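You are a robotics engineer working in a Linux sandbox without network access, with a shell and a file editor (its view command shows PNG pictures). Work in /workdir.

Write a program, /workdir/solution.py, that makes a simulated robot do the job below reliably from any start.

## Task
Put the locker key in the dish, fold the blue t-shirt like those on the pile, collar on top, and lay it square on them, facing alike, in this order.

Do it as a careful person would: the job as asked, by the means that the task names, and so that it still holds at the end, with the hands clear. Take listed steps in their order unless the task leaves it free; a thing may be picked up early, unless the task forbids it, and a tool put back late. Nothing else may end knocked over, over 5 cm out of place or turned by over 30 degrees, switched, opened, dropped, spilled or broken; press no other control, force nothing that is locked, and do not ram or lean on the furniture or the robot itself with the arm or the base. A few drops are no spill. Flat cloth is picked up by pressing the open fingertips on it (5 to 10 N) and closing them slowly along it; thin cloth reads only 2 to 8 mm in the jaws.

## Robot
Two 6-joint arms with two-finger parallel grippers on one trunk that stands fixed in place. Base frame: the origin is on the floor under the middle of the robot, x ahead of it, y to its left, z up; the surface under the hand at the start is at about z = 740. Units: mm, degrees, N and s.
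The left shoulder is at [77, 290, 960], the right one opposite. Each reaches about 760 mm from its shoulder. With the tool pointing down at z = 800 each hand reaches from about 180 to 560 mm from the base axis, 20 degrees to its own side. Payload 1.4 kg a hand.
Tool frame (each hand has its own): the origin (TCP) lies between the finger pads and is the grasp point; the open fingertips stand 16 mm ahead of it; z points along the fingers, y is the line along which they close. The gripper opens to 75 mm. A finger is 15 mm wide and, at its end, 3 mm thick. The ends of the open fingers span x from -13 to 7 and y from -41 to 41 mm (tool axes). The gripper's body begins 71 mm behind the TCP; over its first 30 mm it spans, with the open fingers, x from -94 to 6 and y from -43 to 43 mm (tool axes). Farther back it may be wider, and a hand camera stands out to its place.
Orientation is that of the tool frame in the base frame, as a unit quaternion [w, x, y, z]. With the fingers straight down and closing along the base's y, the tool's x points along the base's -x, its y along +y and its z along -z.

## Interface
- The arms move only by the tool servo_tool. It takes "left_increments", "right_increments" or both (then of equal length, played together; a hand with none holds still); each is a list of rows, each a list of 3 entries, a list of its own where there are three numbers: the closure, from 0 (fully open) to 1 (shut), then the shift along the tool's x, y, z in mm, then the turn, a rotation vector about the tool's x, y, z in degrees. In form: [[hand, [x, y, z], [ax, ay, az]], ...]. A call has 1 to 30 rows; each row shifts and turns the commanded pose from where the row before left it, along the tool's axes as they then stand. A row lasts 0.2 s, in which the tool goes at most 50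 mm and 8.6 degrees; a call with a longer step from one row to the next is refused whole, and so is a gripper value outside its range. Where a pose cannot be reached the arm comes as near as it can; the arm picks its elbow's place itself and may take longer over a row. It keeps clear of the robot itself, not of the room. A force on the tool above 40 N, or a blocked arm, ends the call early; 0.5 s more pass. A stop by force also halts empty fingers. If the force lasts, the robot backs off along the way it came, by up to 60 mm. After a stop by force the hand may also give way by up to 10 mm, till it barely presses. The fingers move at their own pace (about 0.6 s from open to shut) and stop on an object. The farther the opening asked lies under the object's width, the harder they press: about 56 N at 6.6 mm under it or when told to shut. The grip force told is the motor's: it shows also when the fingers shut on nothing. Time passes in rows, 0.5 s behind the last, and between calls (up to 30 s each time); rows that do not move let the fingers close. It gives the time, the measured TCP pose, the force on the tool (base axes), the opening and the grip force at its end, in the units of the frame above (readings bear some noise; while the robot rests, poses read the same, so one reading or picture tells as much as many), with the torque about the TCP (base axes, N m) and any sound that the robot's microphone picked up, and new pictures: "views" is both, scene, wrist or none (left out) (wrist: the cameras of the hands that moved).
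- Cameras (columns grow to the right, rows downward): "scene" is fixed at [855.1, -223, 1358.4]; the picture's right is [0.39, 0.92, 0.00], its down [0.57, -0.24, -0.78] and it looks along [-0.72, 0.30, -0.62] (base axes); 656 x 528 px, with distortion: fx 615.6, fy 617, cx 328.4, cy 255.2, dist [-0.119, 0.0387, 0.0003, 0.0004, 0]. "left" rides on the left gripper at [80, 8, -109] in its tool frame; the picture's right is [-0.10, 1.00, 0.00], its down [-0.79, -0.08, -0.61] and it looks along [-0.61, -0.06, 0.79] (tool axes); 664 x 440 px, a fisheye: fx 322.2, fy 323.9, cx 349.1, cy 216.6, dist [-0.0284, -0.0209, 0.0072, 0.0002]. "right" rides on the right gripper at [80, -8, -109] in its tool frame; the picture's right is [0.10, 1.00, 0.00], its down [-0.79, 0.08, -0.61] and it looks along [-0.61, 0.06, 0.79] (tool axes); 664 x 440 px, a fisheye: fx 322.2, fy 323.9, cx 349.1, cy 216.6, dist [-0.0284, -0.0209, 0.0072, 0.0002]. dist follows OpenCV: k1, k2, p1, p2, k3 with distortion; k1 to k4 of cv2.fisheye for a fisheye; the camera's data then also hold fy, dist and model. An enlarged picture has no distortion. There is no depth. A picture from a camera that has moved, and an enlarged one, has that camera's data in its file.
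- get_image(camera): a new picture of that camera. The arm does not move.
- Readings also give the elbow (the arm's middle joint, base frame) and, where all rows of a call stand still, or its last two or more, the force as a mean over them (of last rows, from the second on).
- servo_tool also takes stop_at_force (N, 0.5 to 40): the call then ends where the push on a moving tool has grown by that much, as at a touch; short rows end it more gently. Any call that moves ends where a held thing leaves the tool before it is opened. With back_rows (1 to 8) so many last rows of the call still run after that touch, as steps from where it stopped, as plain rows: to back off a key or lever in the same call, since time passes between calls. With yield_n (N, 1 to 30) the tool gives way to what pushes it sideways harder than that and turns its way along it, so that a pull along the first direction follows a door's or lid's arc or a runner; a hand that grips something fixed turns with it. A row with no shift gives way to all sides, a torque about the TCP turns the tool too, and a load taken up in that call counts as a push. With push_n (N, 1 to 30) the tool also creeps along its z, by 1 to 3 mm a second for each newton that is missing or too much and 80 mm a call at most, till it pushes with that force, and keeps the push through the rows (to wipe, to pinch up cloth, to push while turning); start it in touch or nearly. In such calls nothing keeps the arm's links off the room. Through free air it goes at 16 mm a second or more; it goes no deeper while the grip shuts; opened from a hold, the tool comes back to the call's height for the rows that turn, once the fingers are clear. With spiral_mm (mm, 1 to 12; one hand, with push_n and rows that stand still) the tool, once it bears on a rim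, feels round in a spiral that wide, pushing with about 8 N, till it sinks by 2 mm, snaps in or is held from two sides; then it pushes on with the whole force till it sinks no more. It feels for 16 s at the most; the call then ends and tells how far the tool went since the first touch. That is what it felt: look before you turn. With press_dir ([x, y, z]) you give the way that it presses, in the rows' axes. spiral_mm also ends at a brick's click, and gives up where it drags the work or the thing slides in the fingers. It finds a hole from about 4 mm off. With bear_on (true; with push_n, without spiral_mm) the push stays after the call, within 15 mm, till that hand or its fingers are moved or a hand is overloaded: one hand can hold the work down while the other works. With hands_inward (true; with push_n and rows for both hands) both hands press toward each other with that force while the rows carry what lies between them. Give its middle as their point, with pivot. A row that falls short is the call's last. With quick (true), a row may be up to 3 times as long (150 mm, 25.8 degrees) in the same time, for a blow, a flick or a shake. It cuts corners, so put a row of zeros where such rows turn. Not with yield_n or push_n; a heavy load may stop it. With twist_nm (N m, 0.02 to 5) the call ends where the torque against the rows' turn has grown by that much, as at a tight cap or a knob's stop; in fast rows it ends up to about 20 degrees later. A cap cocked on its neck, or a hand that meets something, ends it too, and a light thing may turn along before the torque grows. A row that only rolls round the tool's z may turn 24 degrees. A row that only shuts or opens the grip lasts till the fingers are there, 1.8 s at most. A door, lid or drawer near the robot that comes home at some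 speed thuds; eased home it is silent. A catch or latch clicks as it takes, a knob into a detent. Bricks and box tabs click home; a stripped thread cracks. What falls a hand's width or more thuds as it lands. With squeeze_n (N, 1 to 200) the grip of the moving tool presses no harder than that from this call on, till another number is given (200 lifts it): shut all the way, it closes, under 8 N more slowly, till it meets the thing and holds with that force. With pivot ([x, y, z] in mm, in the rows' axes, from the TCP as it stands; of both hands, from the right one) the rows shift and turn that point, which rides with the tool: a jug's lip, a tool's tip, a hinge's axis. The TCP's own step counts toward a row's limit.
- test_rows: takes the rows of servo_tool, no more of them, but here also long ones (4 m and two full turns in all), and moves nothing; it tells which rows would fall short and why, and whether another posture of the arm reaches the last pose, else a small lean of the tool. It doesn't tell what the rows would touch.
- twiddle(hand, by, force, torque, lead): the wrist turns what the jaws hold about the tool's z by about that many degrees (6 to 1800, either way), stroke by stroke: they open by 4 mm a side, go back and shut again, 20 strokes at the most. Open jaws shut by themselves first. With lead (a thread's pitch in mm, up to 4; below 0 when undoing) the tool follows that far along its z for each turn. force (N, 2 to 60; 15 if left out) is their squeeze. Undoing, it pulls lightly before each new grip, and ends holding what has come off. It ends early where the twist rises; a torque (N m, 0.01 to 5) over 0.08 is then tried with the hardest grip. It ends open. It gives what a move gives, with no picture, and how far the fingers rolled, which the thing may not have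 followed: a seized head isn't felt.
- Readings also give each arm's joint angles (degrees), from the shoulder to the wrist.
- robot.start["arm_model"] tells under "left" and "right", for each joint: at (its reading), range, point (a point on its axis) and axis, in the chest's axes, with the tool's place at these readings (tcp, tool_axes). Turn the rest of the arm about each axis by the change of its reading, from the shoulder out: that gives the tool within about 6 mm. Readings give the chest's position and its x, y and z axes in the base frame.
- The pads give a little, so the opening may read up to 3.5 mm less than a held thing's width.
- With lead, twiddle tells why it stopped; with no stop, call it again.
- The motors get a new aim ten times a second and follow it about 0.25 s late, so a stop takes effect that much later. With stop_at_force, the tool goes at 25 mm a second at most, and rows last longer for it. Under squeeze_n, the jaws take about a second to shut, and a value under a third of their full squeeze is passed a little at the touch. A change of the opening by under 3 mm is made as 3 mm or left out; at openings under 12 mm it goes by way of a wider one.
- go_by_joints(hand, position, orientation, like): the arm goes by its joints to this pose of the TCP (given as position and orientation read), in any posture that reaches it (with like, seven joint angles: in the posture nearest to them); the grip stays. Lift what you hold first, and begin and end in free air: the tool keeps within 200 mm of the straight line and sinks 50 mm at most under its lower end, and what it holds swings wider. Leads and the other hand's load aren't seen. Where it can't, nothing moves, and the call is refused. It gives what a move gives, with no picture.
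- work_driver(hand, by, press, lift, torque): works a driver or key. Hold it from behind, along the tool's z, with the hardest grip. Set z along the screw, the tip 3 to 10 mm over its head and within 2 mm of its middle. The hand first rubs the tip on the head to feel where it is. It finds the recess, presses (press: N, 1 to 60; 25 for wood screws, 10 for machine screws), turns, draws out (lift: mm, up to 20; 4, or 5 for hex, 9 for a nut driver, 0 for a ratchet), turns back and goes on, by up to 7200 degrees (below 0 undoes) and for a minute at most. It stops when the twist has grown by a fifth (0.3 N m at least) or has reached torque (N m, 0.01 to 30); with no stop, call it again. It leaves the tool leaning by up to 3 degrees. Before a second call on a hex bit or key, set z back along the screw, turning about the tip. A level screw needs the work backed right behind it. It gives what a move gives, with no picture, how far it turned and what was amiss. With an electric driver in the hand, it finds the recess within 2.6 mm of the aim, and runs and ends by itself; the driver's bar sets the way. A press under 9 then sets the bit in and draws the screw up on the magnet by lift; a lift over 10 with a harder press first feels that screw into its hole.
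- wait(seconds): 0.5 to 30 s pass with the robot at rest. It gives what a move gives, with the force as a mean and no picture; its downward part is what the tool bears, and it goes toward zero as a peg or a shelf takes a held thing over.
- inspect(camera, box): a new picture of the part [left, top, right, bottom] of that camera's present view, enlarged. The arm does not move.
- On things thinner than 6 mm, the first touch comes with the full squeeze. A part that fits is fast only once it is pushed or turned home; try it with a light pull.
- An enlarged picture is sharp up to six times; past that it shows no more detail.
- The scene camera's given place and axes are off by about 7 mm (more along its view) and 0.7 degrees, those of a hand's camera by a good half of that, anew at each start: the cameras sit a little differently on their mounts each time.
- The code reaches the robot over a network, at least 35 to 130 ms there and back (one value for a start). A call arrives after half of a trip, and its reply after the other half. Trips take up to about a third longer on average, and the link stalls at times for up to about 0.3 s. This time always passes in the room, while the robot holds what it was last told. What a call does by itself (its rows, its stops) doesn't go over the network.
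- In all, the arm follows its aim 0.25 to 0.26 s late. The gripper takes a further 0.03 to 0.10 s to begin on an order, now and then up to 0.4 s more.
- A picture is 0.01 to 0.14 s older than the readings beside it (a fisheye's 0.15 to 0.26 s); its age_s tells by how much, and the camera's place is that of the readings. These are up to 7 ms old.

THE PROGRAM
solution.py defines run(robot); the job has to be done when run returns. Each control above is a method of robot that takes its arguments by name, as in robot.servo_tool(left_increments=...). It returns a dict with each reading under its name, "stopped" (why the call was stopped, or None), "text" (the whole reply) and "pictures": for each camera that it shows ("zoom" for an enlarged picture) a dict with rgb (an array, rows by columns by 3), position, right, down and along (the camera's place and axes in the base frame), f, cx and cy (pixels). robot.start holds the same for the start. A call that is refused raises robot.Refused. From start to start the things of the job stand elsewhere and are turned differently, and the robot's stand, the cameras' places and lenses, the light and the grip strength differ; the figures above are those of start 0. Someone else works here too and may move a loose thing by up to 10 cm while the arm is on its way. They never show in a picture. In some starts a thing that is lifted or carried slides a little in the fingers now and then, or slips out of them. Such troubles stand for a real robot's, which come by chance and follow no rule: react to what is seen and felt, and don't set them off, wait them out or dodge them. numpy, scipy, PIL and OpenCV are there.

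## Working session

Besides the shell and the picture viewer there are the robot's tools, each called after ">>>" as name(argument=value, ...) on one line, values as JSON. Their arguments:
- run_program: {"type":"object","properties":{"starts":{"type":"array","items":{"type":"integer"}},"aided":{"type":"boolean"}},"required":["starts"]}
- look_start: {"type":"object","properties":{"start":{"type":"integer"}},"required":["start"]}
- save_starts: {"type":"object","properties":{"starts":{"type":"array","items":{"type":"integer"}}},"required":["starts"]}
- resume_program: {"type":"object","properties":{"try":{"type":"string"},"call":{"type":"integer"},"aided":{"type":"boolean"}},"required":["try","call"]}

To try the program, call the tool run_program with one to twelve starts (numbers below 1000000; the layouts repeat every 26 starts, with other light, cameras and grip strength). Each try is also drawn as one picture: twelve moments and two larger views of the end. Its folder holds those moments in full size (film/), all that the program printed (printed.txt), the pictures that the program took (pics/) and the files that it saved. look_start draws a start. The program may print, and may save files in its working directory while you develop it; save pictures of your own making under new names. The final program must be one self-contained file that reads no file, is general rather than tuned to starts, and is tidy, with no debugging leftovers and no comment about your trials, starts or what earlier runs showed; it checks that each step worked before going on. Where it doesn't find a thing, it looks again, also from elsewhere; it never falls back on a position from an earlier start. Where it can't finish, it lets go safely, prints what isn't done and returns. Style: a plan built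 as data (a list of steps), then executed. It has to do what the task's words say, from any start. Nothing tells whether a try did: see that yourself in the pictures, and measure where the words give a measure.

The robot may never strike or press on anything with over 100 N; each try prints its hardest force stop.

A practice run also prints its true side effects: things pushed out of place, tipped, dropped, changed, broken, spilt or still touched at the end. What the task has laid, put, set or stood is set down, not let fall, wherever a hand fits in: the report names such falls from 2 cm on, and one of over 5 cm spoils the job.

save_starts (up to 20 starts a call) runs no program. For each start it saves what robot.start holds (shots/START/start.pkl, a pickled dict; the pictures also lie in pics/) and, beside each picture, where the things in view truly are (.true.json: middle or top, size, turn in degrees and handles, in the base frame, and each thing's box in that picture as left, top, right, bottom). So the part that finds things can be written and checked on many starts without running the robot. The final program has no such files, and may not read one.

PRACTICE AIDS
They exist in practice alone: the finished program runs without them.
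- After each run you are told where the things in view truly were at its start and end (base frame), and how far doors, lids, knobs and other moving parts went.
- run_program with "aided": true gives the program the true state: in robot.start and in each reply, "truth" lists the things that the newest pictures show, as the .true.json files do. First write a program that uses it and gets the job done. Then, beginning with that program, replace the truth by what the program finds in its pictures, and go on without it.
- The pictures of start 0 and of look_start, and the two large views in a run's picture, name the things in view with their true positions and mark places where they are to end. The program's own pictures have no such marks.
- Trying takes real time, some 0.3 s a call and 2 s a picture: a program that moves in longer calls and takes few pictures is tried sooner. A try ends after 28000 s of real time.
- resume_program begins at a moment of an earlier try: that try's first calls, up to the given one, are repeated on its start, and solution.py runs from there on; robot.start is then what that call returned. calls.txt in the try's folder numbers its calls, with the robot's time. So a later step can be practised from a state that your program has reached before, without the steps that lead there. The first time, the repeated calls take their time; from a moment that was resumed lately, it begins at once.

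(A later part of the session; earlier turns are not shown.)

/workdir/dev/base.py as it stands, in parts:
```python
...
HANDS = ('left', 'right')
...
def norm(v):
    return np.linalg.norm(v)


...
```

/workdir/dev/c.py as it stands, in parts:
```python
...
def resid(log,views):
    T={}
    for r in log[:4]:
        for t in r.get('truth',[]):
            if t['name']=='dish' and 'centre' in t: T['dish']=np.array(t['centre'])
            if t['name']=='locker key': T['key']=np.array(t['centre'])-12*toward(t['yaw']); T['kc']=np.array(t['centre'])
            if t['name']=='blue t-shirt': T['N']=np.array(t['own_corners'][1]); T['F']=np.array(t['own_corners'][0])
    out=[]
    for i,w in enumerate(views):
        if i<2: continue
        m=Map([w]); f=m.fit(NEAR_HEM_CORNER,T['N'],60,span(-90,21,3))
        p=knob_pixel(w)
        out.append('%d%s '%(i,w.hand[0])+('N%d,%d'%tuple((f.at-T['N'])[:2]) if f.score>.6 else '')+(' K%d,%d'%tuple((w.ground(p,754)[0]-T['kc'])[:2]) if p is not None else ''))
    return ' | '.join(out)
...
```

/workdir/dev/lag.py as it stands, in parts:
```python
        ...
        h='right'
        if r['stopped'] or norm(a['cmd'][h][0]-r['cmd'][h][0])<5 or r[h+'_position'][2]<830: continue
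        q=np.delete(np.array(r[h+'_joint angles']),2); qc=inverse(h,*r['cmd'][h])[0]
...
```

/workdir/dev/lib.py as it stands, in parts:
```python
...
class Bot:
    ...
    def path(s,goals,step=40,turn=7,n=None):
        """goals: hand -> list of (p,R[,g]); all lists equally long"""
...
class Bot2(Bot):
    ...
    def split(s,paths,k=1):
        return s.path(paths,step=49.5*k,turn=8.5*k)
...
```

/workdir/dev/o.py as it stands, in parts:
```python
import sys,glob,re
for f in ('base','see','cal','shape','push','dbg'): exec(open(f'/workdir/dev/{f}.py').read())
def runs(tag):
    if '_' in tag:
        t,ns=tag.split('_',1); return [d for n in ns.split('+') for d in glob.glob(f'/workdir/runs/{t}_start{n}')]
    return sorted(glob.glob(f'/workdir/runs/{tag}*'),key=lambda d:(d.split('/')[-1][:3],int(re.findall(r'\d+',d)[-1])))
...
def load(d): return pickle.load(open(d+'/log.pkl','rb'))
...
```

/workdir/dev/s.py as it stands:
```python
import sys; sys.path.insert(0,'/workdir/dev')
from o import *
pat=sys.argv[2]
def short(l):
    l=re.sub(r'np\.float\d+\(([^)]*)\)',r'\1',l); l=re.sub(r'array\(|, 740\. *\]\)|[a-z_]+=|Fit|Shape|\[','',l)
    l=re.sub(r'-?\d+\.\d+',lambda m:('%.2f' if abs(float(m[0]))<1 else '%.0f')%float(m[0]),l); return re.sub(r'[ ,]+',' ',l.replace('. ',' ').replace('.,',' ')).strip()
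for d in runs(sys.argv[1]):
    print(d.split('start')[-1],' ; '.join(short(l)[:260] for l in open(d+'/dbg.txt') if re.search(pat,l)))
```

```bash
cd /workdir; python3 - <<'E'
import sys; sys.path.insert(0,'/workdir/dev')
from o import *
cnt=0
for tag in ('016','017','018','019','020','021','022'):
  for d in runs(tag):
    try: log=load(d)
    except: continue
    if not log[0].get('truth'): continue
    cnt+=1
    seen={}; touched=set()
    for n,r in enumerate(log):
        for k,(c,m) in list(seen.items()):
            for h in HANDS:
                if norm(np.subtract(r[h+'_position'],c))<(50 if 'key' in k else 90): touched.add(k)
        for t in r.get('truth',[]):
            if 'centre' in t and t['name'] in('dish','locker key'):
                k=t['name']
                if k in seen and k not in touched and norm(np.subtract(t['centre'],seen[k][0]))>12 and not (k=='locker key' and seen[k][0][1]>150): print(d.split('/')[-1],seen[k][1],n,r['t'],k,seen[k][0],t['centre'])
                seen[k]=(t['centre'],n); touched.discard(k)
print(cnt)
E
python3 dev/s.py 021 '^key|^dish|TROUBLE' | cut -c1-330 | head -12
```

```text
019_start3 7 8 32.0 locker key [341.0, -195.0, 748.0] [484.0, 388.0, 762.0]
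019_start3 13 14 41.9 dish [478.0, 390.0, 752.0] [479.0, 474.0, 753.0]
019_start26 7 8 30.6 locker key [305.0, -185.0, 749.0] [337.0, 255.0, 759.0]
019_start26 13 14 41.1 dish [340.0, 257.0, 752.0] [339.0, 480.0, 753.0]
019_start59 7 8 30.4 locker key [301.0, -101.0, 749.0] [362.0, 353.0, 753.0]
019_start59 13 14 40.6 dish [357.0, 351.0, 753.0] [359.0, 478.0, 753.0]
019_start89 7 8 30.8 locker key [317.0, -145.0, 748.0] [394.0, 335.0, 757.0]
019_start89 13 14 40.7 dish [392.0, 339.0, 752.0] [390.0, 481.0, 752.0]
019_start117 6 7 26.1 locker key [305.0, -281.0, 748.0] [290.0, -69.0, 748.0]
019_start117 14 15 46.6 locker key [293.0, -66.0, 748.0] [383.0, 344.0, 753.0]
019_start117 20 21 56.2 dish [382.0, 337.0, 754.0] [383.0, 473.0, 755.0]
019_start146 6 7 26.5 locker key [365.0, -299.0, 749.0] [285.0, -111.0, 748.0]
019_start146 14 15 46.6 locker key [279.0, -113.0, 749.0] [383.0, 261.0, 753.0]
019_start146 20 21 56.9 dish [379.0, 264.0, 752.0] [376.0, 481.0, 752.0]
019_start174 7 8 32.7 locker key [301.0, -185.0, 749.0] [328.0, 427.0, 757.0]
019_start174 13 14 42.7 dish [321.0, 422.0, 752.0] [319.0, 470.0, 754.0]
019_start204 7 8 31.8 locker key [294.0, -192.0, 749.0] [388.0, 451.0, 758.0]
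019_start204 13 14 41.6 dish [380.0, 447.0, 752.0] [378.0, 476.0, 753.0]
019_start232 6 7 28.9 locker key [328.0, -306.0, 748.0] [286.0, -113.0, 748.0]
019_start232 14 15 51.5 locker key [282.0, -117.0, 749.0] [481.0, 321.0, 753.0]
019_start232 20 21 61.4 dish [479.0, 321.0, 752.0] [483.0, 479.0, 754.0]
019_start232 86 87 308.6 dish [483.0, 475.0, 752.0] [479.0, 331.0, 753.0]
019_start238 6 7 27.3 locker key [389.0, -299.0, 748.0] [322.0, -46.0, 749.0]
019_start238 14 15 48.0 locker key [325.0, -44.0, 748.0] [459.0, 272.0, 757.0]
019_start238 20 21 58.6 dish [456.0, 267.0, 753.0] [455.0, 471.0, 754.0]
019_start238 68 69 242.4 dish [456.0, 474.0, 752.0] [464.0, 275.0, 753.0]
019_start275 7 8 32.6 locker key [264.0, -183.0, 749.0] [315.0, 374.0, 756.0]
019_start275 13 14 43.2 dish [316.0, 372.0, 752.0] [309.0, 473.0, 753.0]
019_start294 7 8 31.1 locker key [372.0, -114.0, 749.0] [473.0, 396.0, 757.0]
019_start294 13 14 40.6 dish [474.0, 394.0, 752.0] [469.0, 477.0, 753.0]
020_start3 7 8 31.8 locker key [337.0, -195.0, 749.0] [480.0, 389.0, 764.0]
020_start3 13 14 41.5 dish [478.0, 389.0, 752.0] [480.0, 478.0, 753.0]
020_start26 7 8 30.2 locker key [305.0, -183.0, 749.0] [340.0, 261.0, 759.0]
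020_start26 13 14 40.2 dish [340.0, 257.0, 753.0] [336.0, 482.0, 753.0]
020_start59 7 8 30.8 locker key [299.0, -102.0, 748.0] [361.0, 353.0, 754.0]
020_start59 13 14 40.7 dish [357.0, 351.0, 752.0] [356.0, 482.0, 753.0]
020_start89 7 8 31.5 locker key [316.0, -146.0, 749.0] [390.0, 335.0, 757.0]
020_start89 13 14 41.7 dish [392.0, 338.0, 752.0] [389.0, 486.0, 752.0]
020_start117 6 7 26.5 locker key [304.0, -281.0, 749.0] [291.0, -75.0, 748.0]
020_start117 14 15 47.1 locker key [295.0, -72.0, 749.0] [384.0, 343.0, 753.0]
020_start117 20 21 56.8 dish [382.0, 336.0, 754.0] [384.0, 479.0, 755.0]
020_start146 6 7 26.5 locker key [365.0, -299.0, 749.0] [286.0, -116.0, 748.0]
020_start174 7 8 32.9 locker key [299.0, -180.0, 749.0] [322.0, 425.0, 757.0]
020_start174 13 14 42.9 dish [320.0, 423.0, 752.0] [316.0, 476.0, 753.0]
020_start204 7 8 32.0 locker key [295.0, -193.0, 749.0] [387.0, 449.0, 759.0]
020_start204 13 14 41.7 dish [380.0, 446.0, 752.0] [380.0, 477.0, 754.0]
020_start232 6 7 28.7 locker key [327.0, -307.0, 749.0] [287.0, -117.0, 748.0]
020_start232 14 15 50.9 locker key [282.0, -122.0, 749.0] [482.0, 324.0, 754.0]
020_start232 20 21 60.8 dish [480.0, 322.0, 752.0] [483.0, 482.0, 754.0]
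020_start238 6 7 27.8 locker key [389.0, -299.0, 749.0] [323.0, -42.0, 749.0]
020_start238 14 15 48.1 locker key [325.0, -40.0, 748.0] [460.0, 271.0, 755.0]
020_start238 20 21 58.7 dish [457.0, 268.0, 753.0] [456.0, 475.0, 754.0]
020_start275 7 8 32.3 locker key [263.0, -183.0, 749.0] [323.0, 373.0, 755.0]
020_start275 13 14 43.0 dish [316.0, 372.0, 753.0] [310.0, 475.0, 753.0]
020_start294 7 8 30.8 locker key [371.0, -114.0, 748.0] [474.0, 397.0, 757.0]
020_start294 13 14 40.2 dish [474.0, 395.0, 752.0] [471.0, 483.0, 753.0]
021_start3 7 8 32.0 locker key [341.0, -193.0, 749.0] [480.0, 389.0, 767.0]
021_start3 13 14 41.4 dish [478.0, 390.0, 752.0] [479.0, 470.0, 755.0]
021_start26 7 8 29.3 locker key [304.0, -183.0, 749.0] [342.0, 258.0, 759.0]
021_start26 13 14 39.5 dish [340.0, 258.0, 752.0] [338.0, 482.0, 753.0]
021_start59 7 8 30.1 locker key [299.0, -101.0, 748.0] [361.0, 354.0, 754.0]
021_start59 13 14 40.0 dish [357.0, 351.0, 753.0] [356.0, 482.0, 754.0]
021_start89 7 8 30.6 locker key [315.0, -146.0, 749.0] [391.0, 334.0, 757.0]
021_start89 13 14 40.8 dish [392.0, 337.0, 753.0] [388.0, 486.0, 753.0]
021_start117 6 7 25.9 locker key [304.0, -280.0, 749.0] [291.0, -73.0, 748.0]
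021_start117 14 15 46.8 locker key [294.0, -70.0, 748.0] [384.0, 342.0, 754.0]
021_start117 20 21 56.6 dish [383.0, 336.0, 753.0] [382.0, 476.0, 755.0]
021_start146 6 7 26.2 locker key [365.0, -298.0, 748.0] [283.0, -111.0, 748.0]
021_start146 14 15 46.2 locker key [276.0, -114.0, 748.0] [379.0, 262.0, 753.0]
021_start146 20 21 56.6 dish [377.0, 263.0, 752.0] [372.0, 487.0, 753.0]
021_start174 7 8 32.5 locker key [301.0, -184.0, 748.0] [326.0, 427.0, 757.0]
021_start174 13 14 42.1 dish [320.0, 421.0, 752.0] [319.0, 475.0, 754.0]
021_start204 7 8 31.7 locker key [293.0, -191.0, 749.0] [385.0, 448.0, 761.0]
021_start204 13 14 41.5 dish [380.0, 446.0, 752.0] [379.0, 479.0, 753.0]
021_start232 6 7 28.6 locker key [328.0, -306.0, 748.0] [286.0, -111.0, 749.0]
021_start232 14 15 50.3 locker key [281.0, -115.0, 749.0] [479.0, 324.0, 755.0]
021_start232 20 21 59.9 dish [480.0, 322.0, 753.0] [481.0, 480.0, 754.0]
021_start238 6 7 26.9 locker key [391.0, -299.0, 749.0] [320.0, -45.0, 749.0]
021_start238 14 15 46.9 locker key [322.0, -44.0, 748.0] [459.0, 272.0, 759.0]
021_start238 20 21 57.8 dish [456.0, 267.0, 753.0] [454.0, 475.0, 754.0]
021_start275 7 8 31.8 locker key [267.0, -183.0, 749.0] [316.0, 375.0, 756.0]
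021_start275 13 14 41.5 dish [316.0, 372.0, 752.0] [311.0, 475.0, 753.0]
021_start294 7 8 30.3 locker key [373.0, -113.0, 749.0] [472.0, 394.0, 760.0]
021_start294 13 14 39.4 dish [475.0, 394.0, 752.0] [473.0, 481.0, 753.0]
022_start1 7 8 31.0 locker key [392.0, -123.0, 749.0] [476.0, 430.0, 758.0]
022_start1 13 14 41.2 dish [475.0, 428.0, 753.0] [471.0, 481.0, 753.0]
022_start28 7 8 30.9 locker key [319.0, -44.0, 748.0] [401.0, 465.0, 752.0]
022_start57 6 7 26.4 locker key [374.0, -307.0, 749.0] [330.0, -111.0, 748.0]
022_start57 14 15 46.1 locker key [329.0, -112.0, 748.0] [465.0, 245.0, 758.0]
022_start57 20 21 55.9 dish [470.0, 246.0, 752.0] [471.0, 481.0, 754.0]
022_start57 80 81 287.5 dish [471.0, 474.0, 753.0] [475.0, 251.0, 752.0]
022_start84 7 8 31.0 locker key [363.0, -159.0, 749.0] [477.0, 392.0, 759.0]
022_start84 13 14 41.3 dish [477.0, 388.0, 753.0] [479.0, 482.0, 754.0]
022_start114 6 7 28.9 locker key [403.0, -330.0, 749.0] [332.0, -165.0, 749.0]
022_start114 14 15 48.9 locker key [331.0, -167.0, 749.0] [447.0, 224.0, 758.0]
022_start114 20 21 59.8 dish [443.0, 225.0, 753.0] [443.0, 484.0, 753.0]
022_start114 95 96 336.8 dish [444.0, 479.0, 752.0] [445.0, 234.0, 752.0]
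022_start142 7 8 33.3 locker key [403.0, -184.0, 749.0] [460.0, 440.0, 763.0]
022_start142 13 14 43.4 dish [455.0, 437.0, 752.0] [456.0, 485.0, 753.0]
022_start170 6 7 27.6 locker key [281.0, -294.0, 748.0] [228.0, -109.0, 749.0]
022_start170 14 15 50.3 locker key [222.0, -118.0, 749.0] [281.0, 344.0, 753.0]
022_start170 20 21 60.1 dish [279.0, 339.0, 753.0] [276.0, 474.0, 755.0]
022_start227 7 8 31.5 locker key [300.0, -69.0, 749.0] [338.0, 444.0, 753.0]
022_start254 7 8 30.8 locker key [343.0, -172.0, 748.0] [430.0, 377.0, 758.0]
022_start254 13 14 40.5 dish [426.0, 374.0, 752.0] [424.0, 486.0, 753.0]
022_start281 7 8 31.4 locker key [286.0, -118.0, 748.0] [350.0, 401.0, 754.0]
022_start281 13 14 41.1 dish [354.0, 403.0, 753.0] [353.0, 485.0, 754.0]
022_start309 6 7 27.1 locker key [372.0, -272.0, 749.0] [322.0, -37.0, 749.0]
022_start309 14 15 46.9 locker key [321.0, -38.0, 749.0] [371.0, 253.0, 753.0]
022_start309 20 21 57.3 dish [370.0, 246.0, 752.0] [372.0, 478.0, 753.0]
58
3 dish (480 388 3 0.49) (478 394 0.00 0.79) ; key 342 -214 752 ] 90 ; dish (478 394 0.00 0.79) (478 394 0.00 0.80) ; dish (478 485 0.00 0.80) (478 472 0.00 0.81)
26 dish (338 260 3 0.56) (338 256 3 0.74) ; key 302 -200 752 ] 100 ; dish (338 256 3 0.74) (338 258 3 0.74) ; TROUBLE the arm stopped: out of reach
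59 dish (350 336 3 0.56) (348 350 -3 0.68) ; key 295 -112 756 ] 95 ; dish (348 350 -3 0.68) (348 350 -3 0.68) ; dish (348 485 -3 0.68) (348 482 -3 0.80)
89 dish (388 328 -21 0.70) (388 334 -21 0.81) ; key 318 -163 752 ] 90 ; dish (388 334 -21 0.81) (388 334 -21 0.81) ; TROUBLE the pile is not in sight
117 key 306 -287 752 ] 70 ; dish (382 334 21 0.54) (376 340 18 0.75) ; key 283 -90 752 ] 85 ; dish (376 340 18 0.75) (376 340 18 0.78) ; dish (376 485 18 0.78) (372 484 18 0.78)
146 key 341 -317 752 ] 65 ; dish (372 256 -33 0.53) (374 258 -30 0.77) ; key 272 -126 752 ] 80 ; dish (374 258 -30 0.77) (374 258 -30 0.76) ; TROUBLE the pile does not come where it should
174 dish (306 420 -3 0.47) (308 428 -6 0.79) ; key 277 -192 752 ] 55 ; dish (308 428 -6 0.79) (308 426 -6 0.79) ; dish (308 485 -6 0.79) (306 478 -6 0.78)
204 dish (380 442 9 0.39) (376 448 12 0.80) ; key 276 -212 752 ] 70 ; dish (376 448 12 0.80) (378 448 12 0.77) ; TROUBLE the pile does not come where it should
232 key 314 -315 752 ] 95 ; dish (464 322 15 0.62) (464 322 15 0.72) ; key 282 -117 752 ] 180 ; dish (464 322 15 0.72) (464 322 15 0.69) ; dish (464 485 15 0.69) (468 476 15 0.66)
238 key 394 -300 752 ] 85 ; dish (450 270 -21 0.61) (442 272 -24 0.67) ; key 303 -60 752 ] 80 ; dish (442 272 -24 0.67) (442 272 -24 0.69) ; TROUBLE the left hand has no cloth
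275 dish (310 366 -27 0.47) (310 376 -33 0.80) ; key 251 -190 752 ] 45 ; dish (310 376 -33 0.80) (310 376 -33 0.82) ; dish (310 485 -33 0.82) (304 474 -33 0.76)
294 dish (466 396 -27 0.44) (464 398 -24 0.83) ; key 362 -130 752 ] 80 ; dish (464 398 -24 0.83) (464 400 -24 0.80) ; dish (464 485 -24 0.80) (462 482 -24 0.82)
```

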